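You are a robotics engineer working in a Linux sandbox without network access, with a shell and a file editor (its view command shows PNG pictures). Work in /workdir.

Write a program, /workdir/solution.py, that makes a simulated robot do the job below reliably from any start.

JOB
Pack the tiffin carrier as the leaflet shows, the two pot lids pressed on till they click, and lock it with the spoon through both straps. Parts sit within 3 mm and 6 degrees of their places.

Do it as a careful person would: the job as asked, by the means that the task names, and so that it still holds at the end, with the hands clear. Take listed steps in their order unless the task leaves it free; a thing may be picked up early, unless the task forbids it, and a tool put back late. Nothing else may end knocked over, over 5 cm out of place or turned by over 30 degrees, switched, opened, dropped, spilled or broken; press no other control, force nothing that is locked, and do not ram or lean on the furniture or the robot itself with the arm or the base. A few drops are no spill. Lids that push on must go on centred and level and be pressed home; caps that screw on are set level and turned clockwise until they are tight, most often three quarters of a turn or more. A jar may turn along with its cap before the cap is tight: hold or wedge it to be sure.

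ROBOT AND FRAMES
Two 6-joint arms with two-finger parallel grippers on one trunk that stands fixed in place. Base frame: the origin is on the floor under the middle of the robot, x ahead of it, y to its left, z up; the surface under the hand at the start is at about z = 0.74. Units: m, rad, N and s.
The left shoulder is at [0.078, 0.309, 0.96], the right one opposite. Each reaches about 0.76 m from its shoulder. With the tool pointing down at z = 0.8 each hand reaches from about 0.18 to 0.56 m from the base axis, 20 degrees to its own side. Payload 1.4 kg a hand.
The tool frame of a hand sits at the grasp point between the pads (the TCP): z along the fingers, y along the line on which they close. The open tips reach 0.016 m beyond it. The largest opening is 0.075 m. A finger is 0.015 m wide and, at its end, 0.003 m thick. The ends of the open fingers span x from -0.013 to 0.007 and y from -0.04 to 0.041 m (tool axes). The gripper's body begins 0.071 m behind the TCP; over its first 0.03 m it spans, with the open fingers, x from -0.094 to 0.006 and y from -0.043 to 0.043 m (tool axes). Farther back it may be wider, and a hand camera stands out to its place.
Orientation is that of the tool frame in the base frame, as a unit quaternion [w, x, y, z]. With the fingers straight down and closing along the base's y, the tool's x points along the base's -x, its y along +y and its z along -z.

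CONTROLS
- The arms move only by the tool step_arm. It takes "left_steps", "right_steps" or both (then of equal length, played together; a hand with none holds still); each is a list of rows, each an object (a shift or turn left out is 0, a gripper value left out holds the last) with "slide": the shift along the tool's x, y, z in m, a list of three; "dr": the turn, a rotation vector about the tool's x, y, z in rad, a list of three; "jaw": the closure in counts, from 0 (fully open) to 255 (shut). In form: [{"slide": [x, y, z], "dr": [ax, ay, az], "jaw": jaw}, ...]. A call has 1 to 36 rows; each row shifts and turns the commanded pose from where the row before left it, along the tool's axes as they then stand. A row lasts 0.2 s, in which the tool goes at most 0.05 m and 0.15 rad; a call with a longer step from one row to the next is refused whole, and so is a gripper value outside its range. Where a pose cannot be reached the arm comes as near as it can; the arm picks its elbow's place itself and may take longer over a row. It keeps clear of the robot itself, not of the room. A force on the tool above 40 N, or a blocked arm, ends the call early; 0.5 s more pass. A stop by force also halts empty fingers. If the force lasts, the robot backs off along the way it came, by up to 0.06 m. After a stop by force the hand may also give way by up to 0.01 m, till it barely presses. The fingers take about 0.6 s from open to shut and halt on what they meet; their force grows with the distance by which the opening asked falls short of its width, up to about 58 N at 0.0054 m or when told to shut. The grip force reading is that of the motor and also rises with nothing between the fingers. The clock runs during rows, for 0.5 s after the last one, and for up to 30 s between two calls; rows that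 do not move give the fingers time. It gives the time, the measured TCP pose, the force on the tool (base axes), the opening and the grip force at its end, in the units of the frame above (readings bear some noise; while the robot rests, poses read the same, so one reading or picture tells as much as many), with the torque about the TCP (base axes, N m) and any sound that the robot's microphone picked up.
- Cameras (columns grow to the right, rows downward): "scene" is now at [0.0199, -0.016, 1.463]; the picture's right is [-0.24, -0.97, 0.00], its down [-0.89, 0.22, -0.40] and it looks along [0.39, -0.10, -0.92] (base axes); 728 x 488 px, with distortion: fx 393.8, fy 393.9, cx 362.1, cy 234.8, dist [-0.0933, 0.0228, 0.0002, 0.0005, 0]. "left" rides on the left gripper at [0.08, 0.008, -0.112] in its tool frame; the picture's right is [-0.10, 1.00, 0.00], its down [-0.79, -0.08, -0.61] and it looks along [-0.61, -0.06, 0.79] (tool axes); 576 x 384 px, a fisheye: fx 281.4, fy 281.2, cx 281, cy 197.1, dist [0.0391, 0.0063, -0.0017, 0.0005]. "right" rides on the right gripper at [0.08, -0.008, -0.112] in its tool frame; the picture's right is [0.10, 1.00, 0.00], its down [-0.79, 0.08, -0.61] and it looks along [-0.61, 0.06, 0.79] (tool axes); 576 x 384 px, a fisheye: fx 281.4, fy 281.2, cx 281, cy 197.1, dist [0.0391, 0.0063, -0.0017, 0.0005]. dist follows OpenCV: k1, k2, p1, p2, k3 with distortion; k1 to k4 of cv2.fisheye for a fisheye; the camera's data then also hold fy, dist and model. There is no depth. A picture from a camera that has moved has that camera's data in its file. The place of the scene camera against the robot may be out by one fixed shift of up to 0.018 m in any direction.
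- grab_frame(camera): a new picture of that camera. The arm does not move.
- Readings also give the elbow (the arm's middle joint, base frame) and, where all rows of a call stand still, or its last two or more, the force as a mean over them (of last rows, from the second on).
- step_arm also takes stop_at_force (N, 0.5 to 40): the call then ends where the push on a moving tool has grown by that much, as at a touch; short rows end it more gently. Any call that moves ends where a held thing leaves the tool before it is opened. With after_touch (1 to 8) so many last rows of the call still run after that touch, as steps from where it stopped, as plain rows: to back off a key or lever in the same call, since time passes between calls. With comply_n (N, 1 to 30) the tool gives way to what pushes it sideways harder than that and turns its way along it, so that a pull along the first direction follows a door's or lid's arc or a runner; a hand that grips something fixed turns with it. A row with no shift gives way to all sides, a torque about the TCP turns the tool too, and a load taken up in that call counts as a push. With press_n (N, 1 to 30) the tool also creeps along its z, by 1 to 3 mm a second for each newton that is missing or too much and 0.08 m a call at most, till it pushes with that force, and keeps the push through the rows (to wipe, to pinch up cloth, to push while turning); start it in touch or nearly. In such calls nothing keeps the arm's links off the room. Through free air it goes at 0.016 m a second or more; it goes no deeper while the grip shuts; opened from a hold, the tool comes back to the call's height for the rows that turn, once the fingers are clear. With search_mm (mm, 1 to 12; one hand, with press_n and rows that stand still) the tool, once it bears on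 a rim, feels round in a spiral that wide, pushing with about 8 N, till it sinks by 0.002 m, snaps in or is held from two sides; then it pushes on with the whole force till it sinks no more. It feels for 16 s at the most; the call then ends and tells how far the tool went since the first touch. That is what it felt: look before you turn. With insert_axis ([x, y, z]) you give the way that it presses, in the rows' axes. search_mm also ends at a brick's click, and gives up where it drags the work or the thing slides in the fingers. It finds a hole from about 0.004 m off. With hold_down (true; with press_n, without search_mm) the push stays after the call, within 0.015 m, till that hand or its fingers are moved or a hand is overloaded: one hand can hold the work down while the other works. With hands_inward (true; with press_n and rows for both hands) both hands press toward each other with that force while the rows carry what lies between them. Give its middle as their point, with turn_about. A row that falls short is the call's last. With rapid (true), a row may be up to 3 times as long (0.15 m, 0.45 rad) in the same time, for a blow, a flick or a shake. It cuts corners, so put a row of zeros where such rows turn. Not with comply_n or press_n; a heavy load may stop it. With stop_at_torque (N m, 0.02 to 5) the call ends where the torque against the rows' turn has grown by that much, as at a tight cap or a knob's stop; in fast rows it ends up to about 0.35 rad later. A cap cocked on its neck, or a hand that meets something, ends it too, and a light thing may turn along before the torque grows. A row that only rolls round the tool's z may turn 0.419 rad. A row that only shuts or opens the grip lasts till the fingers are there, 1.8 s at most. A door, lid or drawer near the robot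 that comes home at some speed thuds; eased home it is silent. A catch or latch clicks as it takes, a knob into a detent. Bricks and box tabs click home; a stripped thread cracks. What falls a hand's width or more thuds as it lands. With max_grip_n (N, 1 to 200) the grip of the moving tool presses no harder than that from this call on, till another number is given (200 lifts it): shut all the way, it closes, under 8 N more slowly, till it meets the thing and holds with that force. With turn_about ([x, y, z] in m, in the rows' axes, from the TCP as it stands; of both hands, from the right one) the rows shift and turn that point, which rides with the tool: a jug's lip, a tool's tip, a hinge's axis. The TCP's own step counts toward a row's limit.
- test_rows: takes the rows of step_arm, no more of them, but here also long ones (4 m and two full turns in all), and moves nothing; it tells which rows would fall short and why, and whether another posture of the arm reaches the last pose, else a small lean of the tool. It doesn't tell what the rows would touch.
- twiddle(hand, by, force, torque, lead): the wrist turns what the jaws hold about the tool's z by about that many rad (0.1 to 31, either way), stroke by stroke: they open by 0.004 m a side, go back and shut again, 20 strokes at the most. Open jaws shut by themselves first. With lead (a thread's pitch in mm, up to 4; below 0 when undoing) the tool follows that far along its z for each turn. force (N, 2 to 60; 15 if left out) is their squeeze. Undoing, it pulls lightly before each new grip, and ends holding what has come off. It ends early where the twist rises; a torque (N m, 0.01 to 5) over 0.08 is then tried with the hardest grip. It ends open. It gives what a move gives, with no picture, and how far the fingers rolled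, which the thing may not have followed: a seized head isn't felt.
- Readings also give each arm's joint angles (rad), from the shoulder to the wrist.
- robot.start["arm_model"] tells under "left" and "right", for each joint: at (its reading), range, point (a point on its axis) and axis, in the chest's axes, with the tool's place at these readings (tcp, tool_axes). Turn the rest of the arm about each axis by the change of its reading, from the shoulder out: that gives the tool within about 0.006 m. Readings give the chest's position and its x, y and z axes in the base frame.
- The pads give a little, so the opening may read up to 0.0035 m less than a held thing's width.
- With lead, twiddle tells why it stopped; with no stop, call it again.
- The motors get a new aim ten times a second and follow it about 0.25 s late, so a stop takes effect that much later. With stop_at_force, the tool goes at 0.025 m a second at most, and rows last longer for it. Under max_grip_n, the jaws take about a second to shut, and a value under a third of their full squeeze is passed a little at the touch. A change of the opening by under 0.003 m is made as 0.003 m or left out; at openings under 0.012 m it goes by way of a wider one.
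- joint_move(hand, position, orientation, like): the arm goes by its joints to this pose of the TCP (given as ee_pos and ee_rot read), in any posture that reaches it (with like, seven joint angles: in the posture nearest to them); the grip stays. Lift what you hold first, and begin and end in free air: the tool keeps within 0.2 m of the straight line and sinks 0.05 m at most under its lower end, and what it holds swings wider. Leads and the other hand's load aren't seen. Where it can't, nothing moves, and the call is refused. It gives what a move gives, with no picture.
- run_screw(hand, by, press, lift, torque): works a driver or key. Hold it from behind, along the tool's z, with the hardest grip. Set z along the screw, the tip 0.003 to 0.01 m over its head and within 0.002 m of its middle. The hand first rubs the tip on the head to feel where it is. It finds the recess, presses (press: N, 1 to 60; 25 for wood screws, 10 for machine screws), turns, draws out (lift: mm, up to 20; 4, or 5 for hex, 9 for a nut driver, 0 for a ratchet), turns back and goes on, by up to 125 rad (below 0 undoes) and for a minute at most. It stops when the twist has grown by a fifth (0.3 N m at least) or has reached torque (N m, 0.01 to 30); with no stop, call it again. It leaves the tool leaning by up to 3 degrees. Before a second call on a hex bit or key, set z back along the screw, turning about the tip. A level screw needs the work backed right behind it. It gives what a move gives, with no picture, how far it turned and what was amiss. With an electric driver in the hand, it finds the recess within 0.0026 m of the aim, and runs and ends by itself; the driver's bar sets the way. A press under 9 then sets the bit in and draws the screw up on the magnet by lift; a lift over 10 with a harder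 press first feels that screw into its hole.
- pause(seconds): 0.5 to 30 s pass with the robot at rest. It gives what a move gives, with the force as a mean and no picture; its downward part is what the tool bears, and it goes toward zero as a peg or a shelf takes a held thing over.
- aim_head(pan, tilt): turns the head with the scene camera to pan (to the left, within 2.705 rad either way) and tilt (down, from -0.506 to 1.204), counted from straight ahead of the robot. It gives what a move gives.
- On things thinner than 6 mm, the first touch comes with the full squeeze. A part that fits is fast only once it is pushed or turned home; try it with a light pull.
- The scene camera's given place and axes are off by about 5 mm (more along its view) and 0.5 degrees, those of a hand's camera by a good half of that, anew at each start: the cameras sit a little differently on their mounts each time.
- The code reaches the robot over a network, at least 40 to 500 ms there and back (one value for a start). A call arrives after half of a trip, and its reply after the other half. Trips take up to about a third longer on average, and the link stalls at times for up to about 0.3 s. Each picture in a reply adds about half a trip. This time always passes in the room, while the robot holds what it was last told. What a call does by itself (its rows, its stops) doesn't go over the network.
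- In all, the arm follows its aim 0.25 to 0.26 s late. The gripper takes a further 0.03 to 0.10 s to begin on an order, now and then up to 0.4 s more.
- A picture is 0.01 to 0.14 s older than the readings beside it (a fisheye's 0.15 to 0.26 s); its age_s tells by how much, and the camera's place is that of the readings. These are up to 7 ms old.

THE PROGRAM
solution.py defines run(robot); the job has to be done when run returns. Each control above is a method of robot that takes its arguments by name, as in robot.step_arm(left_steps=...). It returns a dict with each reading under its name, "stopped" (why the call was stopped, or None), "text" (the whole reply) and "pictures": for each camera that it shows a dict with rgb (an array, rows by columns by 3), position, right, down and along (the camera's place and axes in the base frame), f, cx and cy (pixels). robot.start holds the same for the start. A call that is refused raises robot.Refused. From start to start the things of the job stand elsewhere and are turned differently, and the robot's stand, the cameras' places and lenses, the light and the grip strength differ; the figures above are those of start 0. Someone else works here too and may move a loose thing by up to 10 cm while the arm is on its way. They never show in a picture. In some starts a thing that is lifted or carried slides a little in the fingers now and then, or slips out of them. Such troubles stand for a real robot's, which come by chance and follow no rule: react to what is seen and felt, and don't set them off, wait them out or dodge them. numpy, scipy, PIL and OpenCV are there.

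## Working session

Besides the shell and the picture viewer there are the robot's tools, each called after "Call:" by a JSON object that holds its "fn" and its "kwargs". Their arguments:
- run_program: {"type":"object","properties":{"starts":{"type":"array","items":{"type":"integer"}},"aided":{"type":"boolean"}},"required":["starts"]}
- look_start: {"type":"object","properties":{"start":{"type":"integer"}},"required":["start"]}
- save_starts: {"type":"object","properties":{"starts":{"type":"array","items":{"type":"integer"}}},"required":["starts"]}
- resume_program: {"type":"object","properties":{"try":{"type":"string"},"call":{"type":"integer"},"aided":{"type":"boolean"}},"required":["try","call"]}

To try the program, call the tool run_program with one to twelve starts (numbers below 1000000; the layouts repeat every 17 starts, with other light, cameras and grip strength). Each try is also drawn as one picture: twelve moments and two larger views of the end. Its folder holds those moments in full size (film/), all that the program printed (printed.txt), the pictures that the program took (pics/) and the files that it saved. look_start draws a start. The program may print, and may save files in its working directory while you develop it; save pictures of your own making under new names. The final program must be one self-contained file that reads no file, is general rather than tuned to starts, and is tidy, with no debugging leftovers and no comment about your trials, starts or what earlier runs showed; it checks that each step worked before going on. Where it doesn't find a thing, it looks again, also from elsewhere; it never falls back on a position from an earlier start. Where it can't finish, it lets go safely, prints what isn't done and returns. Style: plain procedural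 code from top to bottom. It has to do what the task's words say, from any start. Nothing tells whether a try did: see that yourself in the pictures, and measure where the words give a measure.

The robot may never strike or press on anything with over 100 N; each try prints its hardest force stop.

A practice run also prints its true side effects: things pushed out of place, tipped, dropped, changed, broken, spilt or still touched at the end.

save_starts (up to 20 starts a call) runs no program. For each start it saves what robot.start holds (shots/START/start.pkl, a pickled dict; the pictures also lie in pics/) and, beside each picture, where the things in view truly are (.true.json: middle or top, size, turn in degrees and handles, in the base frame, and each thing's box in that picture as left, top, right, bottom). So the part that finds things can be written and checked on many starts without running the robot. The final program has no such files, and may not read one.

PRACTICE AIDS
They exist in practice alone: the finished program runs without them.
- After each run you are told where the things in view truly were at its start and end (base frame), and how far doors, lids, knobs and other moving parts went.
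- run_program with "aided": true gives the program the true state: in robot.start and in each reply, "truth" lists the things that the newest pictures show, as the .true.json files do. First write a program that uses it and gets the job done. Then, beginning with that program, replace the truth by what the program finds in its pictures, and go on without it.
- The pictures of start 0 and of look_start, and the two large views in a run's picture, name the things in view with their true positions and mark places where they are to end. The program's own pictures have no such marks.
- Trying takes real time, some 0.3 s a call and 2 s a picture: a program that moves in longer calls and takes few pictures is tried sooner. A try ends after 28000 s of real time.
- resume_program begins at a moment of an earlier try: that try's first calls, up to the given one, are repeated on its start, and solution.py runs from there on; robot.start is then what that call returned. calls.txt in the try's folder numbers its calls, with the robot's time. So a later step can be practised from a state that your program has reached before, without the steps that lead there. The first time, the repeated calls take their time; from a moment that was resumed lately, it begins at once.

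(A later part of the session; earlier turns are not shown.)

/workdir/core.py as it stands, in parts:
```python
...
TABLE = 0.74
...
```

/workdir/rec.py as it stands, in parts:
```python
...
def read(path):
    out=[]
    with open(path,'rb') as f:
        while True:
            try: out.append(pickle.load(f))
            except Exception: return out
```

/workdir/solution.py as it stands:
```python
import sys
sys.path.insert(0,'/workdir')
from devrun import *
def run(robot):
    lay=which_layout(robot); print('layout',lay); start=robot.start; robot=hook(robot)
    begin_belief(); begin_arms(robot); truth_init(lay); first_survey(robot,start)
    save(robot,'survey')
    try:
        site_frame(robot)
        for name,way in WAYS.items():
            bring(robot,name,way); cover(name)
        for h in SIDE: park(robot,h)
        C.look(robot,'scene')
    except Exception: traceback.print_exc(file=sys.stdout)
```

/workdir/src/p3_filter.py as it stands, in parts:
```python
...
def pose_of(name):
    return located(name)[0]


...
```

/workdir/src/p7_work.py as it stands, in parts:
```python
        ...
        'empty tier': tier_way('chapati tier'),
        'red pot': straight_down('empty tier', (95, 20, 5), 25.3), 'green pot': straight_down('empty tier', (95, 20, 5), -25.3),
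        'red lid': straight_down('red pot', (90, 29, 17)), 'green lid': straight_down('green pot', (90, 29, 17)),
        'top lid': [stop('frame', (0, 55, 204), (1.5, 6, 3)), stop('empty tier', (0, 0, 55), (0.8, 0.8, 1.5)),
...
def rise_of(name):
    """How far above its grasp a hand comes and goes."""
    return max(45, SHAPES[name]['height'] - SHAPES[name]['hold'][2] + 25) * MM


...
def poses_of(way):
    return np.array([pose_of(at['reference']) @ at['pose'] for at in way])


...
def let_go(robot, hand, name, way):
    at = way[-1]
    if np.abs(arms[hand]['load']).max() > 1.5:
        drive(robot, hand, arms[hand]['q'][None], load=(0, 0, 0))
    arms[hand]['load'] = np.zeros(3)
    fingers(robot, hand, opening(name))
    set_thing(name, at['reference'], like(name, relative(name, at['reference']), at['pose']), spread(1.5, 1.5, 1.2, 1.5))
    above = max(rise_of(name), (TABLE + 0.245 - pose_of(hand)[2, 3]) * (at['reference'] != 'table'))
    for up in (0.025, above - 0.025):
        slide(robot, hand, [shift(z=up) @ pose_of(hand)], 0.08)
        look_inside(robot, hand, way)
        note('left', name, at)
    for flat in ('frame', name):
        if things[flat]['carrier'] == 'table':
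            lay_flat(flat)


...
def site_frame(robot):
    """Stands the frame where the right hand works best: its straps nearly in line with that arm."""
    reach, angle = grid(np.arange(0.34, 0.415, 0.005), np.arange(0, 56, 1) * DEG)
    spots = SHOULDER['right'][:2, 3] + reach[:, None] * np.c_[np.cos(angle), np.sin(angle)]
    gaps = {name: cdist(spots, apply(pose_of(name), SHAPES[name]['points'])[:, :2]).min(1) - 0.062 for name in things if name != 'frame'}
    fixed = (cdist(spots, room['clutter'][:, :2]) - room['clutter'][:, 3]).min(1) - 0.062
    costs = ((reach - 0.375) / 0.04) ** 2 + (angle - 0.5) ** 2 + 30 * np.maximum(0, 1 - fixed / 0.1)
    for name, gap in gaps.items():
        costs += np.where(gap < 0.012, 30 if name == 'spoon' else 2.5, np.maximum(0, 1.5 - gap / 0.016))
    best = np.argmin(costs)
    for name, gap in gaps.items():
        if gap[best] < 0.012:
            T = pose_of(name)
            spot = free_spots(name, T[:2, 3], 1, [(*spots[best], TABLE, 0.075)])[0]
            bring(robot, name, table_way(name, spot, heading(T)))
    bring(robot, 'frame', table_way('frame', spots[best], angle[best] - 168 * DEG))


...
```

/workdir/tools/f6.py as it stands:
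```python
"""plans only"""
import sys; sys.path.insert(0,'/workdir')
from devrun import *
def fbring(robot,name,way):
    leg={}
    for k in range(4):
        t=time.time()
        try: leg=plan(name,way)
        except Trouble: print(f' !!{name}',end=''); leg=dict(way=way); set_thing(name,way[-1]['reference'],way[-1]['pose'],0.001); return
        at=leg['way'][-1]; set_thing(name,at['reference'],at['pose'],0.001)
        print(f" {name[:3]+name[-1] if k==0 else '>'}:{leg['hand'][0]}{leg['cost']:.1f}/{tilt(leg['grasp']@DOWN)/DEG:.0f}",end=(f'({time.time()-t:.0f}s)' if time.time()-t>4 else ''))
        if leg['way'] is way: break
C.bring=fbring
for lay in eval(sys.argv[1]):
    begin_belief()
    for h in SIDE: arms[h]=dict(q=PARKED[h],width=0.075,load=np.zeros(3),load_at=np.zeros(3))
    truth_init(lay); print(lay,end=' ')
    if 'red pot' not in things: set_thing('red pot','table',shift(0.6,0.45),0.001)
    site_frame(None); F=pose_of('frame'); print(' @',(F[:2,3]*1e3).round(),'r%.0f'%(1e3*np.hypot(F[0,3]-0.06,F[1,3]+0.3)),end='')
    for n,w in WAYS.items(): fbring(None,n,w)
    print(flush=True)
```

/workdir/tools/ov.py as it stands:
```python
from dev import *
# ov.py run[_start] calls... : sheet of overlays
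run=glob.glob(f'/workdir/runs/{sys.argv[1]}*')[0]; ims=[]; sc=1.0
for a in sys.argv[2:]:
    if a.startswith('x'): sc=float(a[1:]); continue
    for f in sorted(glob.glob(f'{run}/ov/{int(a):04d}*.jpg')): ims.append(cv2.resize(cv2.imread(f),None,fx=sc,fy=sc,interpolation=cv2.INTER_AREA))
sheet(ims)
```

```bash
cd /workdir; python - <<'EOF'
import re
s=open('src/p7_work.py').read()
s=s.replace("(95, 20, 5)","(68, 20, 5)").replace("(90, 29, 17)","(66, 29, 17)")
s=s.replace("above = max(rise_of(name), (TABLE + 0.245 - pose_of(hand)[2, 3]) * (at['reference'] != 'table'))","above = max(rise_of(name), -np.diff(poses_of(way)[[0, -1], 2, 3])[0])")
s=s.replace("np.arange(0.34, 0.415, 0.005)","np.arange(0.335, 0.4, 0.005)").replace("(reach - 0.375) / 0.04","(reach - 0.36) / 0.035")
open('src/p7_work.py','w').write(s)
EOF
cat build.sh; ./build.sh; cd tools; OMP_NUM_THREADS=1 python f6.py "range(0,17,2)" > /tmp/a.txt & cd /workdir/tools; OMP_NUM_THREADS=1 python f6.py "range(1,17,2)" > /tmp/b.txt; wait; cat /tmp/a.txt /tmp/b.txt
```

```text
#!/bin/sh
cd /workdir; cat src/p[0-9]*.py > core.py
0  frae:r0.4/16 @ [ 413. -135.] r390 ricr:r1.6/8 inn1:r0.7/8 curr:l0.2/16 >:r0.1/16 inn2:r0.7/16 char:r0.1/16 inn3:r0.6/16 empr:r1.2/24 redt:l1.6/32 >:r1.1/0 gret:l0.3/8(7s) >:r1.2/0 redd:r1.1/8 gred:r1.1/0 topd:r0.1/16 hane:r0.5/20 spon:r0.5/18 >:r1.1/8
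2  gred:l0.2/8 frae:l2.5/40 @ [277. -12.] r360 ricr:l0.2/16 >:r0.1/16 inn1:r0.6/8 curr:l0.2/16 >:r0.1/16 inn2:r0.5/16 char:r0.3/16 inn3:r0.4/16 empr:l0.2/8 >:r0.1/16 redt:l0.7/24 >:r1.0/0 gret:l0.3/16(5s) >:r1.0/0 redd:r1.0/0 gred:r1.0/0 topd:r0.1/8 hane:r0.7/20 spon:r2.8/18
4  hane:r0.1/16 frae:r0.6/16 @ [ 375. -125.] r360 ricr:r1.4/24 inn1:r0.6/8 curr:l0.2/16 >:r0.1/16 inn2:r0.5/16 char:r0.1/16 inn3:r0.4/16 empr:l0.1/8 >:r0.1/16 redt:l5.2/48 >:r1.0/0 gret:l1.5/32 >:r0.9/0 redd:r1.3/8 gred:r0.9/0 topd:r0.1/8 hane:r0.2/16 spon:r1.1/16 >:r1.0/8
6  hane:l0.1/0 frae:l0.2/16 @ [296. -28.] r360 ricr:l0.2/16 >:r0.2/16 inn1:r0.6/8 curr:l0.4/16 >:r0.1/16 inn2:r0.5/16 char:r0.2/16 inn3:r0.4/16 empr:l0.2/8 >:r0.1/16 redt:l0.8/24 >:r1.0/0 gret:l0.7/24 >:r1.0/0 redd:r1.4/8 gred:r1.1/8 topd:r0.1/8 hane:r0.5/24 spon:r1.9/8
8  frae:r0.4/16 @ [ 409. -137.] r385 ricr:r1.2/24 inn1:r0.7/8 curr:l0.1/16 >:r0.1/16 inn2:r0.6/16 char:r1.1/8 inn3:r0.5/16 empr:l0.1/8 >:r0.1/16 redt:l0.3/0(6s) >:r1.1/0 gret:l0.7/24(4s) >:r1.1/0 redd:r1.0/8 gred:r1.1/0 topd:r0.1/16 hane:r0.4/20 spon:r1.2/0
10  inn3:r0.2/8 frae:r0.5/16 @ [ 396. -171.] r360 ricr:l0.1/16 >:r0.1/16 inn1:r0.6/8 curr:l0.2/16 >:r0.1/16 inn2:r0.5/16 char:r0.1/16 inn3:r0.7/8 empr:l0.1/8 >:r0.1/16 redt:l0.3/0(6s) >:r1.0/0 gret:l0.7/24 >:r0.9/0 redd:r1.0/0 gred:r2.8/8 topd:r0.1/8 hane:r0.4/16 spon:r1.3/11
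12  frae:r0.3/16 @ [ 386. -148.] r360 ricr:r0.7/24 inn1:r0.6/8 curr:l0.1/16 >:r0.1/16 inn2:r0.5/16 char:r0.1/16 inn3:r0.4/16 empr:r0.1/16 redt:l0.3/0(6s) >:r1.0/0 gret:l0.3/0(7s) >:r0.9/0 redd:r2.7/8(6s) gred:r0.9/0 topd:r0.1/8 hane:r0.4/20 spon:r1.3/11
14  inn1:r0.0/8 frae:r0.4/16 @ [ 375. -125.] r360 ricr:l0.1/8 >:r0.1/16 inn1:r0.6/8 curr:l0.2/16 >:r0.1/16 inn2:r0.5/16 char:r0.1/16 inn3:r0.9/24 empr:l0.2/16 >:r0.2/16 redt:l2.7/40 >:r1.0/0 gret:l0.8/24 >:r0.9/0 redd:r1.7/8 gred:r1.1/0 topd:r0.1/8 hane:r0.4/20 spon:r1.3/18 >:r1.0/8
16  frae:r0.4/16 @ [ 427. -202.] r380 ricr:r0.8/24 inn1:r0.6/8 curr:l0.2/16 >:r0.1/16 inn2:r0.6/16 char:r0.1/16 inn3:r0.5/16 empr:r0.5/24 redt:l0.4/16 >:r1.1/0 gret:l1.5/32(4s) >:r1.1/0 redd:r3.3/16(6s) gred:r1.0/0 topd:r0.1/16 hane:r0.5/20 spon:r1.4/8
1  frae:r0.4/16 @ [ 408. -173.] r370 ricr:r1.5/24 inn1:r0.6/8 curr:l0.2/16 >:r0.1/16 inn2:r0.6/16 char:r0.1/16 inn3:r0.7/8 empr:l0.1/8 >:r0.1/16 redt:l0.8/24 >:r1.0/0 gret:l0.3/0(6s) >:r1.0/0 redd:r1.3/8 gred:r1.4/8 topd:r0.1/8 hane:r0.1/16 spon:r1.3/0
3  inn1:r0.0/0 frae:r0.7/24 @ [ 375. -125.] r360 ricr:l0.3/16 >:r0.1/16 inn1:r0.6/8 curr:l0.2/8 >:r0.1/16 inn2:r0.5/16 char:r0.1/16 inn3:r3.8/40 empr:l0.1/8 >:r0.1/16 redt:l1.5/32(4s) >:r1.0/0 gret:l2.8/40 >:r0.9/0 redd:r1.0/0 gred:r0.9/0 topd:r0.1/8 hane:r0.9/20 spon:r1.3/0
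5  inn1:r0.0/0 frae:r0.7/24 @ [ 416. -250.] r360 ricr:l0.7/24 >:r0.1/16 inn1:r0.6/8 curr:l0.2/8 >:r0.1/16 inn2:r0.5/16 char:r0.1/16 inn3:r1.2/16 >:r0.4/16 empr:l0.1/8 >:r0.1/16 redt:l3.5/40 >:r1.0/0 gret:l0.3/16(6s) >:r0.9/0 redd:r1.0/0 gred:r0.9/0 topd:r0.1/8 hane:r0.2/8 >:r0.1/16 spon:r1.3/29 >:r1.0/8
7  frae:r1.8/24 >:r0.5/16 @ [ 455. -300.] r395 ricr:r1.5/24 inn1:r0.7/8 curr:l0.2/16 >:r0.1/16 inn2:r0.7/16 char:r0.1/16 inn3:r3.9/40 empr:l0.1/8 >:r0.1/16 redt:l0.3/8(6s) >:r1.2/0 gret:l0.3/0(6s) >:r1.2/0 redd:r1.3/8 gred:r1.2/0 topd:r0.1/16 hane:r0.4/16 spon:r1.8/8
9  frae:r0.3/16 @ [ 403. -175.] r365 ricr:r1.0/8 inn1:r0.6/8 curr:l0.2/16 >:r0.2/16 inn2:r0.5/16 char:r0.1/16 inn3:r0.4/16 empr:r0.5/24 redt:l1.6/32 >:r1.0/0 gret:r1.0/0 redd:r1.0/8 gred:r1.0/0 topd:r0.1/8 hane:r0.5/20 spon:r0.6/18 >:r1.2/8
11  frae:r1.3/16 @ [ 426. -152.] r395 ricr:r0.8/24 inn1:r0.7/8 curr:l0.2/16 >:r0.1/16 inn2:r0.7/16 char:r0.1/16 inn3:r1.2/8 empr:r1.3/32 redt:l0.3/8(6s) >:r1.2/0 gret:l0.7/24 >:r1.2/0 redd:r1.1/8 gred:r1.2/0 topd:r0.1/16 hane:r0.5/20 spon:r1.7/8
13  hane:l0.0/8 frae:r0.3/16 @ [ 369. -115.] r360 ricr:l0.2/16 >:r0.8/24 inn1:r0.6/8 curr:l4.6/48 >:r0.2/16 inn2:r0.5/16 char:r0.1/16 inn3:r0.7/8 empr:r0.6/24 redt:l0.9/24 >:r1.0/0 gret:l0.3/0(5s) >:r0.9/0 redd:r1.0/8 gred:r0.9/0 topd:r0.1/8 hane:r0.1/16 spon:r2.7/22 >:r1.0/8
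15  frae:r0.3/16 @ [ 375. -125.] r360 ricr:r0.8/24 inn1:r0.6/8 curr:l0.1/16 >:r0.2/16 inn2:r0.5/16 char:r0.1/16 inn3:r0.8/8 empr:r0.6/24 redt:l0.3/8(5s) >:r1.0/0 gret:l0.3/8(5s) >:r0.9/0 redd:r1.0/0 gred:r0.9/0 topd:r0.1/8 hane:r0.2/16 spon:r4.3/18
```

```bash
cd /workdir; time OMP_NUM_THREADS=1 python tools/fake.py 15 > /tmp/fake.txt 2>&1; grep -E "=====|Trace|Error|Trouble" /tmp/fake.txt | cut -c1-150; tail -3 /tmp/fake.txt | cut -c1-200
```

```text
===== frame right 0.4 lean 16 [ 60.5  -2.5 193.7] direct [ 374.9 -125.5]
===== rice tier right 0.8 lean 24 [-15.1  53.2  50.2] direct [ 369.  -128.6]
===== inner lid 1 right 0.9 lean 8 [ 1.3  0.  20.9] direct [ 363.7 -133. ]
Traceback (most recent call last):
core.Trouble: no free way for the right hand
  File "/workdir/core.py", line 958, in route
    raise Trouble(f'no free way for the {hand} hand')
core.Trouble: no free way for the right hand
real	0m18.462s
user	0m18.017s
sys	0m0.376s
```

Call:
{"fn": "run_program", "kwargs": {"starts": [15,12]}}

```text
start 15: the program ran to its end; ended at 356 s after 177 calls; force stops 0; side effects: none; picture: runs/012_start15/film.png
truly, at the start (base frame, m): tiffin frame middle [0.41, -0.107, 0.854], turned -89.0 degrees; rice tier middle [0.499, 0.051, 0.765], turned -82.0 degrees; inner lid middle [0.342, -0.262, 0.747], turned -84.0 degrees; curry tier middle [0.547, 0.224, 0.765], turned 147.0 degrees; inner lid middle [0.448, -0.412, 0.747], turned -99.0 degrees; chapati tier middle [0.325, 0.088, 0.765], turned -88.0 degrees; inner lid middle [0.525, -0.255, 0.747], turned -75.0 degrees; empty tier middle [0.298, 0.243, 0.765], turned -86.0 degrees; green chutney pot middle [0.405, 0.313, 0.753], turned -127.0 degrees; red pickle pot middle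 [0.478, 0.368, 0.753], turned 135.0 degrees; top lid middle [0.466, -0.548, 0.75], turned -97.0 degrees; carrying handle middle [0.268, -0.071, 0.764], turned -94.0 degrees; locking spoon middle [0.624, -0.439, 0.756], turned -126.0 degrees; green pot lid middle [0.241, -0.38, 0.745], turned 113.0 degrees; red pot lid middle [0.211, -0.206, 0.745], turned 174.0 degrees
truly, at the end (base frame, m): tiffin frame middle [0.373, -0.126, 0.854], turned -138.0 degrees; rice tier middle [0.372, -0.127, 0.77], turned -138.0 degrees; inner lid middle [0.371, -0.126, 0.78], turned 52.0 degrees; curry tier middle [0.371, -0.127, 0.815], turned 42.0 degrees; inner lid middle [0.447, -0.413, 0.747], turned -101.0 degrees; chapati tier middle [0.325, 0.088, 0.765], turned -88.0 degrees; inner lid middle [0.525, -0.255, 0.747], turned -75.0 degrees; empty tier middle [0.298, 0.243, 0.765], turned -86.0 degrees; green chutney pot middle [0.405, 0.313, 0.753], turned -127.0 degrees; red pickle pot middle [0.478, 0.368, 0.753], turned 135.0 degrees; top lid middle [0.466, -0.548, 0.75], turned -97.0 degrees; carrying handle middle [0.268, -0.071, 0.764], turned -94.0 degrees; locking spoon middle [0.624, -0.439, 0.756], turned -126.0 degrees; green pot lid middle [0.241, -0.38, 0.745], turned 113.0 degrees; red pot lid middle [0.211, -0.206, 0.745], turned 174.0 degrees; spoon rest middle [0.626, -0.436, 0.748], turned -126.0 degrees
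-8 -2] bias [1 -1 2 -2 -1 2] w 3.8 F [2.0 0.3 -0.6]
   p[161] right curr:0.91/1 ricr!:0.49/1 frae:0.87/0
  rub 0[161] curry tier @rice  0,46: [0.0 -0.8 0.0 -0.1 0.1 0.5] +-[0.3 0.2 0.3 0.2 0.2]
   m[162] t=330 r rows 3 miss [-1 -1 2 0 -8 -2] bias [1 -1 2 -1 -0 2] w 19.8 F [0.2 -0.9 -0.4]
   m[163] t=333 r rows 8 miss [-2 7 -8 10 -0 0] bias [1 -1 2 -1 -0 2] w 19.8 F [0.2 0.4 -2.2]
   p[164] right ricr!:0.23/1 frae:0.93/0 curr:0.97/1
  left[164] curry tier @rice  0,46: [0.2 -0.9 -1.1 -0.0 0.6 0.4] +-[0.3 0.2 0.4 0.1 0.2]
   m[165] t=338 r rows 19 miss [-3 -3 9 -7 0 -3] bias [1 -3 4 -4 -0 2] w 19.8 F [-2.1 -0.9 -1.4]
   p[166] right curr:0.98/2 frae:0.97/0
  left[166] curry tier @rice  0,46: [0.2 -0.9 -1.1 -0.0 0.6 0.4] +-[0.3 0.2 0.3 0.1 0.2]
 == checkpoint curry_tier_done at call 166
===== inner lid 2 right 0.7 lean 16 [-2.5  0.  20.7] direct [ 370.7 -127.2]
   m[167] t=343 r rows 17 miss [3 8 -8 4 -4 3] bias [2 -2 1 -1 -0 3] w 33.1 F [0.4 -0.1 0.7]
   p[168] right 
   m[169] t=345 r rows 8 miss [1 2 -1 0 -5 -0] bias [0 -4 4 -3 1 1] w 33.1 F [-0.2 0.4 1.3]
   p[170] right 
   m[171] t=348 r rows 8 miss [1 3 -5 5 3 1] bias [-0 -4 4 -2 2 1] w 33.1 F [-0.2 0.4 1.7]
   p[172] right 
   m[173] t=350 r rows 3 miss [0 3 -2 1 3 1] bias [-0 -5 5 -4 1 1] w 16.3 F [1.1 -0.2 2.7]
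   p[174] right inn2:0.94/0
   m[175] t=353 r rows 6 miss [2 2 -8 8 -1 0] bias [-0 -5 5 -4 1 1] w 16.3 F [1.2 -0.8 -1.4]
Traceback (most recent call last):
  File "solution.py", line 11, in run
    bring(robot,name,way); cover(name)
    ~~~~~^^^^^^^^^^^^^^^^
  File "/workdir/core.py", line 1468, in bring
    pick(robot, hand, name, leg['grasp'])
    ~~~~^^^^^^^^^^^^^^^^^^^^^^^^^^^^^^^^^
  File "/workdir/core.py", line 1353, in pick
    slide(robot, hand, [shift(z=0.04) @ pose_of(hand)])
    ~~~~~^^^^^^^^^^^^^^^^^^^^^^^^^^^^^^^^^^^^^^^^^^^^^^
  File "/workdir/core.py", line 1217, in slide
    drive(robot, hand, straight(hand, [pose_of(hand), *poses])[1:], speed, load)
    ~~~~~^^^^^^^^^^^^^^^^^^^^^^^^^^^^^^^^^^^^^^^^^^^^^^^^^^^^^^^^^^^^^^^^^^^^^^^
  File "/workdir/core.py", line 1166, in drive
    send(robot, hand, rows)
    ~~~~^^^^^^^^^^^^^^^^^^^
  File "/workdir/devrun.py", line 24, in send
    r=sd(robot,hand,rows,**k); a=arms[hand]
  File "/workdir/core.py", line 1132, in send
    raise Trouble(f'the {hand} hand was stopped: {reply["stopped"]}')
core.Trouble: the right hand was stopped: stopped in row 6 (right hand): the held thing left the tool; the commanded pose is now the measured one

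start 12: the program ran to its end; ended at 332 s after 189 calls; force stops 0; side effects: tf curry is still touched; picture: runs/012_start12/film.png
truly, at the start (base frame, m): tiffin frame middle [0.424, -0.16, 0.854], turned -97.0 degrees; rice tier middle [0.494, -0.006, 0.765], turned -94.0 degrees; inner lid middle [0.248, -0.329, 0.747], turned -173.0 degrees; curry tier middle [0.567, 0.172, 0.765], turned -116.0 degrees; inner lid middle [0.412, -0.447, 0.747], turned -84.0 degrees; chapati tier middle [0.307, 0.014, 0.765], turned -93.0 degrees; inner lid middle [0.5, -0.315, 0.747], turned -96.0 degrees; empty tier middle [0.312, 0.181, 0.765], turned -96.0 degrees; green chutney pot middle [0.197, 0.211, 0.753], turned 7.0 degrees; red pickle pot middle [0.473, 0.321, 0.753], turned -23.0 degrees; top lid middle [0.328, -0.618, 0.75], turned 29.0 degrees; carrying handle middle [0.284, -0.147, 0.764], turned -99.0 degrees; locking spoon middle [0.526, -0.502, 0.756], turned -107.0 degrees; green pot lid middle [0.231, -0.442, 0.745], turned 72.0 degrees; red pot lid middle [0.541, -0.199, 0.745], turned 178.0 degrees; tiffin leaflet middle [0.7, -0.223, 0.873], turned -95.0 degrees
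truly, at the end (base frame, m): tiffin frame middle [0.385, -0.15, 0.854], turned -142.0 degrees; rice tier middle [0.384, -0.149, 0.77], turned -142.0 degrees; inner lid middle [0.384, -0.151, 0.78], turned -23.0 degrees; curry tier middle [0.385, -0.15, 0.824], turned -142.0 degrees; inner lid middle [0.412, -0.447, 0.747], turned -84.0 degrees; chapati tier middle [0.307, 0.014, 0.765], turned -93.0 degrees; inner lid middle [0.5, -0.315, 0.747], turned -96.0 degrees; empty tier middle [0.312, 0.181, 0.765], turned -96.0 degrees; green chutney pot middle [0.197, 0.211, 0.753], turned 7.0 degrees; red pickle pot middle [0.473, 0.321, 0.753], turned -23.0 degrees; carrying handle middle [0.284, -0.147, 0.764], turned -99.0 degrees; locking spoon middle [0.526, -0.502, 0.756], turned -107.0 degrees; green pot lid middle [0.231, -0.442, 0.745], turned 72.0 degrees; red pot lid middle [0.541, -0.199, 0.745], turned 178.0 degrees; tiffin leaflet middle [0.7, -0.223, 0.873], turned -95.0 degrees; spoon rest middle [0.528, -0.498, 0.748], turned -107.0 degrees
 -1] w 3.2 F [1.6 0.4 4.2]
   p[175] right curr:0.71/0 ricr:0.69/0 frae:0.87/2
  rub 0.0015[175] curry tier @rice  0,46: [-3.6 1.4 4.7 0.3 0.7 0.3] +-[0.2 0.2 0.3 0.2 0.1]
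   m[176] t=313 r rows 24 miss [3 -6 -10 2 4 -5] bias [-0 -3 0 -2 2 -0] w 3.2 F [1.9 0.8 3.0]
   p[177] right curr:0.71/0 ricr:0.77/0 frae:0.90/1
  rub 0.0025[177] curry tier @rice  0,46: [-3.5 1.4 4.7 0.4 0.6 0.4] +-[0.2 0.2 0.3 0.2 0.1]
  BLOCKED[177] curry tier @rice  0,46: [-3.5 1.4 4.7 0.4 0.6 0.4] +-[0.2 0.2 0.3 0.2 0.1]
   m[178] t=315 r rows 6 miss [-3 6 -9 6 -7 -3] bias [-0 -3 0 -2 2 -0] w 3.2 F [-0.1 1.1 -3.5]
   p[179] right ricr:0.64/1 curr:0.82/1 frae:0.81/4 spon!:0.86/0
  arrive[179] curry tier @rice  0,55: [-0.4 0.0 -0.7 -0.6 -0.1 -0.2] +-[0.2 0.2 0.3 0.2 0.1]
  aligned[179] curry tier @rice  0,55: [-0.4 0.0 -0.7 -0.6 -0.1 -0.2] +-[0.2 0.2 0.3 0.2 0.1]
 == checkpoint curry_tier_hover at call 179
   m[180] t=318 r rows 7 miss [1 -2 -13 10 -6 3] bias [-0 -3 0 -2 2 -0] w 3.2 F [2.1 -0.4 4.4]
   p[181] right ricr:0.70/0 frae:0.93/2 curr:0.74/0
  down[181] curry tier @rice  0,46: [-3.2 0.9 4.8 0.0 0.4 0.1] +-[0.2 0.2 0.3 0.2 0.1]
   m[182] t=320 r rows 7 miss [-0 -2 -9 2 1 -3] bias [-0 -2 0 -2 2 -0] w 3.2 F [-1.1 -0.6 6.7]
   p[183] right curr:0.72/0 ricr:0.74/0 frae:0.90/2
  rub 0[183] curry tier @rice  0,46: [-3.3 1.0 4.6 0.0 0.6 0.1] +-[0.2 0.2 0.3 0.2 0.1]
   m[184] t=324 r rows 17 miss [2 -7 -11 6 1 -2] bias [-0 -2 0 -2 1 -0] w 3.2 F [2.2 -0.2 3.4]
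   p[185] right curr:0.70/0 ricr:0.74/1 frae:0.78/3
  rub 0.0015[185] curry tier @rice  0,46: [-3.2 1.1 4.8 0.2 0.6 0.2] +-[0.2 0.2 0.3 0.2 0.1]
   m[186] t=330 r rows 24 miss [3 -4 -11 4 6 -1] bias [-0 -2 0 -1 1 -0] w 3.2 F [2.8 -0.5 3.2]
   p[187] right curr:0.73/0 ricr:0.76/0 frae:0.87/3
  rub 0.0025[187] curry tier @rice  0,46: [-3.3 1.1 4.6 0.3 0.5 0.3] +-[0.2 0.2 0.3 0.2 0.1]
  BLOCKED[187] curry tier @rice  0,46: [-3.3 1.1 4.6 0.3 0.5 0.3] +-[0.2 0.2 0.3 0.2 0.1]
   m[188] t=332 r rows 6 miss [-1 0 -2 1 -1 1] bias [-0 -2 0 -1 1 -0] w 3.2 F [0.0 0.8 -4.1]
   p[189] right ricr:0.62/1 frae:0.87/4 curr:0.77/1
Traceback (most recent call last):
  File "solution.py", line 11, in run
    bring(robot,name,way); cover(name)
    ~~~~~^^^^^^^^^^^^^^^^
  File "/workdir/core.py", line 1470, in bring
    put(robot, hand, name, leg['way'], leg['end'])
    ~~~^^^^^^^^^^^^^^^^^^^^^^^^^^^^^^^^^^^^^^^^^^^
  File "/workdir/core.py", line 1426, in put
    raise Trouble(f'the {name} does not go in')
core.Trouble: the curry tier does not go in
```

```bash
cd /workdir; grep -vE "^   m\[" runs/012_start15/printed.txt | cut -c1-140 | sed -n '8,150p' | grep -vE "arrive"
```

```text
 == checkpoint survey at call 12
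===== frame right 0.4 lean 16 [ 60.5  -2.5 193.7] direct [ 374.9 -125.5]
   p[14] right frae:0.90/9 inn3:1.00/10 gret!:0.28/0
   p[16] right frae:0.85/12
   p[18] right frae:0.96/7
   p[20] right frae:0.98/0
   p[23] right frae:0.91/1 gret!:0.21/0
  in hand [ 1.  -0.5  0.5 -0.1 -0.2 -0.4]
   p[25] right frae:0.84/0
   p[27] right frae:0.89/0
  aligned[27] frame @table 375,68: [1.6 -0.8 -0.4 -0.2 -0.3 -0.0] +-[0.4 0.4 0.5 0.1 0.1]
 == checkpoint frame_hover at call 27
   p[29] right frae:0.92/0
  down[29] frame @table 375,0: [2.5 -1.2 1.3 -0.1 -0.4 0.0] +-[0.4 0.4 0.4 0.1 0.1]
   p[31] right frae:0.94/3
  rub 0[31] frame @table 375,0: [2.5 -1.1 1.0 -0.0 -0.1 -0.0] +-[0.3 0.4 0.5 0.1 0.1]
   p[34] right frae:0.86/0
  left[34] frame @table 375,0: [2.7 -1.4 1.1 -0.1 -0.1 -0.0] +-[0.3 0.4 0.5 0.1 0.1]
   p[36] right frae:0.77/1
  left[36] frame @table 375,0: [2.6 -1.4 1.0 -0.1 -0.1 -0.2] +-[0.3 0.4 0.4 0.1 0.1]
 == checkpoint frame_done at call 36
===== rice tier right 0.8 lean 24 [-15.1  53.2  50.2] direct [ 372.4 -126.3]
   p[39] right frae:1.00/2 hane!:0.54/1
   p[41] right frae:1.00/1 hane!:0.43/0 redt!:0.42/0
   p[43] right frae:1.00/0
   p[46] right frae:1.00/0 hane!:0.49/1 empr!:0.83/0
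   p[48] right frae:1.00/0 hane!:0.51/0 ricr:0.83/1
   p[51] right frae:0.97/0 hane!:0.52/2 ricr:0.91/0
  in hand [ 0.2  0.2  1.9 -0.7 -0.2  0.8]
   p[54] right ricr:0.76/2 frae:1.00/1
   p[57] right ricr:0.75/0 frae:1.00/0
  aligned[57] rice tier @frame 0,206: [0.7 -0.4 0.2 0.3 0.1 0.8] +-[0.7 0.4 0.4 0.2 0.2]
   p[59] right ricr:0.81/0 frae:0.86/1 curr!:0.24/0
  aligned[59] rice tier @frame 0,206: [-0.6 1.0 0.1 0.2 -0.1 -0.5] +-[0.8 0.3 0.4 0.2 0.2]
   p[61] right ricr:0.68/4 frae:0.88/0
  aligned[61] rice tier @frame 0,172: [-1.6 0.9 2.7 0.1 0.4 -0.6] +-[0.6 0.5 0.4 0.2 0.2]
   p[63] right frae:0.86/2 ricr:0.84/1
   p[65] right frae:0.91/0 ricr:0.91/0
   p[70] right frae:0.86/0 ricr:0.85/2
  aligned[70] rice tier @frame 0,12: [0.6 1.0 0.0 0.2 0.2 -0.4] +-[0.3 0.2 0.3 0.1 0.2]
 == checkpoint rice_tier_hover at call 70
   p[72] right frae:0.88/0 ricr:0.80/0
  down[72] rice tier @frame 0,4: [-3.0 1.3 1.7 0.2 0.7 -0.2] +-[0.3 0.2 0.3 0.1 0.2]
   p[74] right frae:0.87/0 ricr:0.96/4 empr!:0.54/0
  rub 0[74] rice tier @frame 0,4: [0.8 0.7 0.7 0.6 -0.3 0.1] +-[0.3 0.2 0.3 0.1 0.2]
   p[77] right frae:0.86/0 ricr:0.90/1
  left[77] rice tier @frame 0,4: [1.6 0.1 0.4 0.1 0.3 0.7] +-[0.3 0.2 0.3 0.1 0.2]
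   p[79] right frae:0.84/0 ricr:0.92/1
  left[79] rice tier @frame 0,4: [1.6 0.1 0.4 0.1 0.3 0.6] +-[0.3 0.1 0.3 0.1 0.2]
 == checkpoint rice_tier_done at call 79
===== inner lid 1 right 0.8 lean 8 [ 1.3  0.  20.9] direct [ 371.3 -128.2]
   p[81] right frae:0.82/2 ricr:0.98/23
   p[83] right frae:0.88/0 ricr:1.00/2
   p[85] right ricr:1.00/2 frae:0.84/0
   p[87] right ricr:0.94/1 frae:0.90/0 inn1:1.00/0
   p[90] right ricr:0.98/2 frae:0.72/1 inn1:1.00/0
  in hand [ 0.6  0.1  0.6 -0.1 -0.3 -0.1]
   p[93] right inn1:0.84/0 ricr:0.87/1 frae:0.94/5
  aligned[93] inner lid 1 @frame 0,238: [-0.0 -1.3 -1.6 -0.7 -0.7 0.0] +-[0.3 0.3 0.4 0.3 0.3]
   p[95] right ricr:0.77/2 frae:0.96/4 inn1:0.87/0 gret!:0.24/0
  aligned[95] inner lid 1 @rice  0,55: [-0.1 -0.6 -0.6 -0.2 0.1 -0.0] +-[0.1 0.1 0.3 0.3 0.3]
   p[97] right ricr:0.88/2 frae:0.96/2 inn1:1.00/0
  aligned[97] inner lid 1 @rice  0,44: [-1.1 -0.4 0.8 -0.2 0.4 -0.0] +-[0.1 0.1 0.3 0.3 0.3]
 == checkpoint inner_lid_1_hover at call 97
   p[99] right ricr:0.88/1 frae:0.93/2 inn1:0.78/0
  down[99] inner lid 1 @rice  0,28: [-1.1 -0.1 0.1 0.2 0.1 0.0] +-[0.2 0.1 0.3 0.3 0.3]
   p[101] right ricr:0.95/2 frae:0.93/2 inn1:0.94/0
  rub 0[101] inner lid 1 @rice  0,28: [-0.2 -1.2 -0.2 0.1 0.1 0.0] +-[0.1 0.1 0.3 0.3 0.3]
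   p[104] right ricr:0.89/1 frae:0.96/1 inn1:0.96/0 gret!:0.12/0
  left[104] inner lid 1 @rice  0,28: [-0.1 -1.1 -0.5 0.3 -0.3 -0.0] +-[0.1 0.2 0.4 0.3 0.3]
   p[106] right ricr:0.88/2 frae:0.94/0 inn1:0.85/0
  left[106] inner lid 1 @rice  0,28: [-0.1 -1.2 -0.6 0.2 -0.4 -0.0] +-[0.1 0.1 0.4 0.3 0.3]
 == checkpoint inner_lid_1_done at call 106
===== curry tier left 0.3 lean 16 [-34.5  43.2  50.7] between [460.  10.]
   p[109] left 
   p[111] left 
   p[113] left 
   p[115] left 
   p[117] left curr:0.72/1
   p[120] left curr:0.78/0
  in hand [ 2.4  1.2 -2.1 -0.4 -1.   0.5]
   p[122] left curr:0.85/5 ricr:0.94/4 frae:0.95/2 inn1:0.89/4
   p[124] left curr:0.84/0 ricr:0.93/1 frae:0.90/1 inn1:0.98/1
  aligned[124] curry tier @table 460,45: [0.9 0.5 0.9 -0.1 0.2 0.7] +-[0.4 0.4 0.3 0.1 0.1]
 == checkpoint curry_tier_hover at call 124
   p[126] left curr:0.93/2 ricr:0.96/1 frae:0.93/2 inn1:0.92/1
  down[126] curry tier @table 460,0: [-0.5 1.6 -0.2 0.2 0.4 -0.1] +-[0.5 0.4 0.3 0.1 0.1]
   p[128] left curr:0.92/0 ricr:0.96/2 frae:0.89/2 inn1:0.92/1 gred!:0.64/0
  rub 0[128] curry tier @table 460,0: [-0.3 1.4 -0.1 0.5 0.3 -0.2] +-[0.5 0.4 0.3 0.1 0.1]
   p[131] left ricr:0.99/1 frae:0.88/1 inn1:0.87/0
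  left[131] curry tier @table 460,0: [0.6 1.3 -0.1 0.0 0.4 -0.0] +-[0.4 0.3 0.3 0.1 0.1]
   p[133] left ricr:0.96/0 frae:0.90/0 inn1:0.91/0
  left[133] curry tier @table 460,0: [0.6 1.4 -0.1 -0.0 0.4 -0.0] +-[0.3 0.3 0.3 0.1 0.1]
 == checkpoint curry_tier_between at call 133
===== curry tier right 0.2 lean 16 [-24.7  49.4  50.7] direct [ 371.4 -127.2]
   p[137] right inn1:0.98/0 ricr:0.93/1 frae:0.74/1 hane!:0.52/2 gret!:0.47/0
   p[139] right inn1:0.94/2 ricr:0.93/0 frae:0.63/6 hane!:0.34/1
   p[141] right inn1:0.80/2 ricr:0.76/1 frae:0.65/5 hane!:0.25/1
   p[143] right inn1:0.91/1 ricr:0.80/1 frae:0.67/3 hane!:0.22/0 curr:0.93/5
   p[146] right inn1:1.00/0 ricr:1.00/0 frae:0.73/1 hane!:0.53/1 curr:0.93/0
  in hand [ 1.5  1.6 -0.2  0.   0.6  3.2]
   p[149] right curr:0.58/4 ricr:0.89/0 frae:1.00/1 inn1:0.85/0
  aligned[149] curry tier @frame 0,206: [-0.3 1.8 -0.4 -0.3 0.8 -0.2] +-[0.5 0.4 0.3 0.2 0.2]
   p[151] right curr:0.70/1 ricr:0.97/0 frae:1.00/0 inn1:0.79/0 gret!:0.50/0
  aligned[151] curry tier @frame 0,206: [-1.1 0.1 -0.1 0.3 0.5 0.0] +-[0.6 0.4 0.3 0.2 0.2]
   p[153] right curr!:0.51/0 ricr:0.93/1 inn1:0.79/0 frae:1.00/0
  aligned[153] curry tier @frame 0,172: [-1.3 -0.8 0.7 0.0 0.4 0.3] +-[0.7 0.6 0.6 0.5 0.5]
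   p[155] right ricr:0.72/1 frae:0.90/1 curr:0.86/0
   p[157] right curr:0.86/0 ricr:0.74/0 frae:0.94/1
  aligned[157] curry tier @rice  0,55: [-0.4 0.6 0.1 -0.1 -0.2 -0.1] +-[0.3 0.2 0.3 0.1 0.1]
 == checkpoint curry_tier_hover at call 157
   p[159] right ricr!:0.48/1 frae:0.86/2 curr:0.88/0
  down[159] curry tier @rice  0,46: [-0.7 1.0 0.3 -0.0 0.3 -0.3] +-[0.3 0.2 0.3 0.1 0.2]
   p[161] right curr:0.91/1 ricr!:0.49/1 frae:0.87/0
  rub 0[161] curry tier @rice  0,46: [0.0 -0.8 0.0 -0.1 0.1 0.5] +-[0.3 0.2 0.3 0.2 0.2]
   p[164] right ricr!:0.23/1 frae:0.93/0 curr:0.97/1
  left[164] curry tier @rice  0,46: [0.2 -0.9 -1.1 -0.0 0.6 0.4] +-[0.3 0.2 0.4 0.1 0.2]
   p[166] right curr:0.98/2 frae:0.97/0
  left[166] curry tier @rice  0,46: [0.2 -0.9 -1.1 -0.0 0.6 0.4] +-[0.3 0.2 0.3 0.1 0.2]
 == checkpoint curry_tier_done at call 166
===== inner lid 2 right 0.7 lean 16 [-2.5  0.  20.7] direct [ 370.7 -127.2]
   p[168] right 
   p[170] right 
   p[172] right 
   p[174] right inn2:0.94/0
Traceback (most recent call last):
  File "solution.py", line 11, in run
    bring(robot,name,way); cover(name)
    ~~~~~^^^^^^^^^^^^^^^^
  File "/workdir/core.py", line 1468, in bring
```

```bash
cd /workdir/tools; python ov.py 012_start15 166 168 170 172 174 x0.65
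```

```text
(no output)
```

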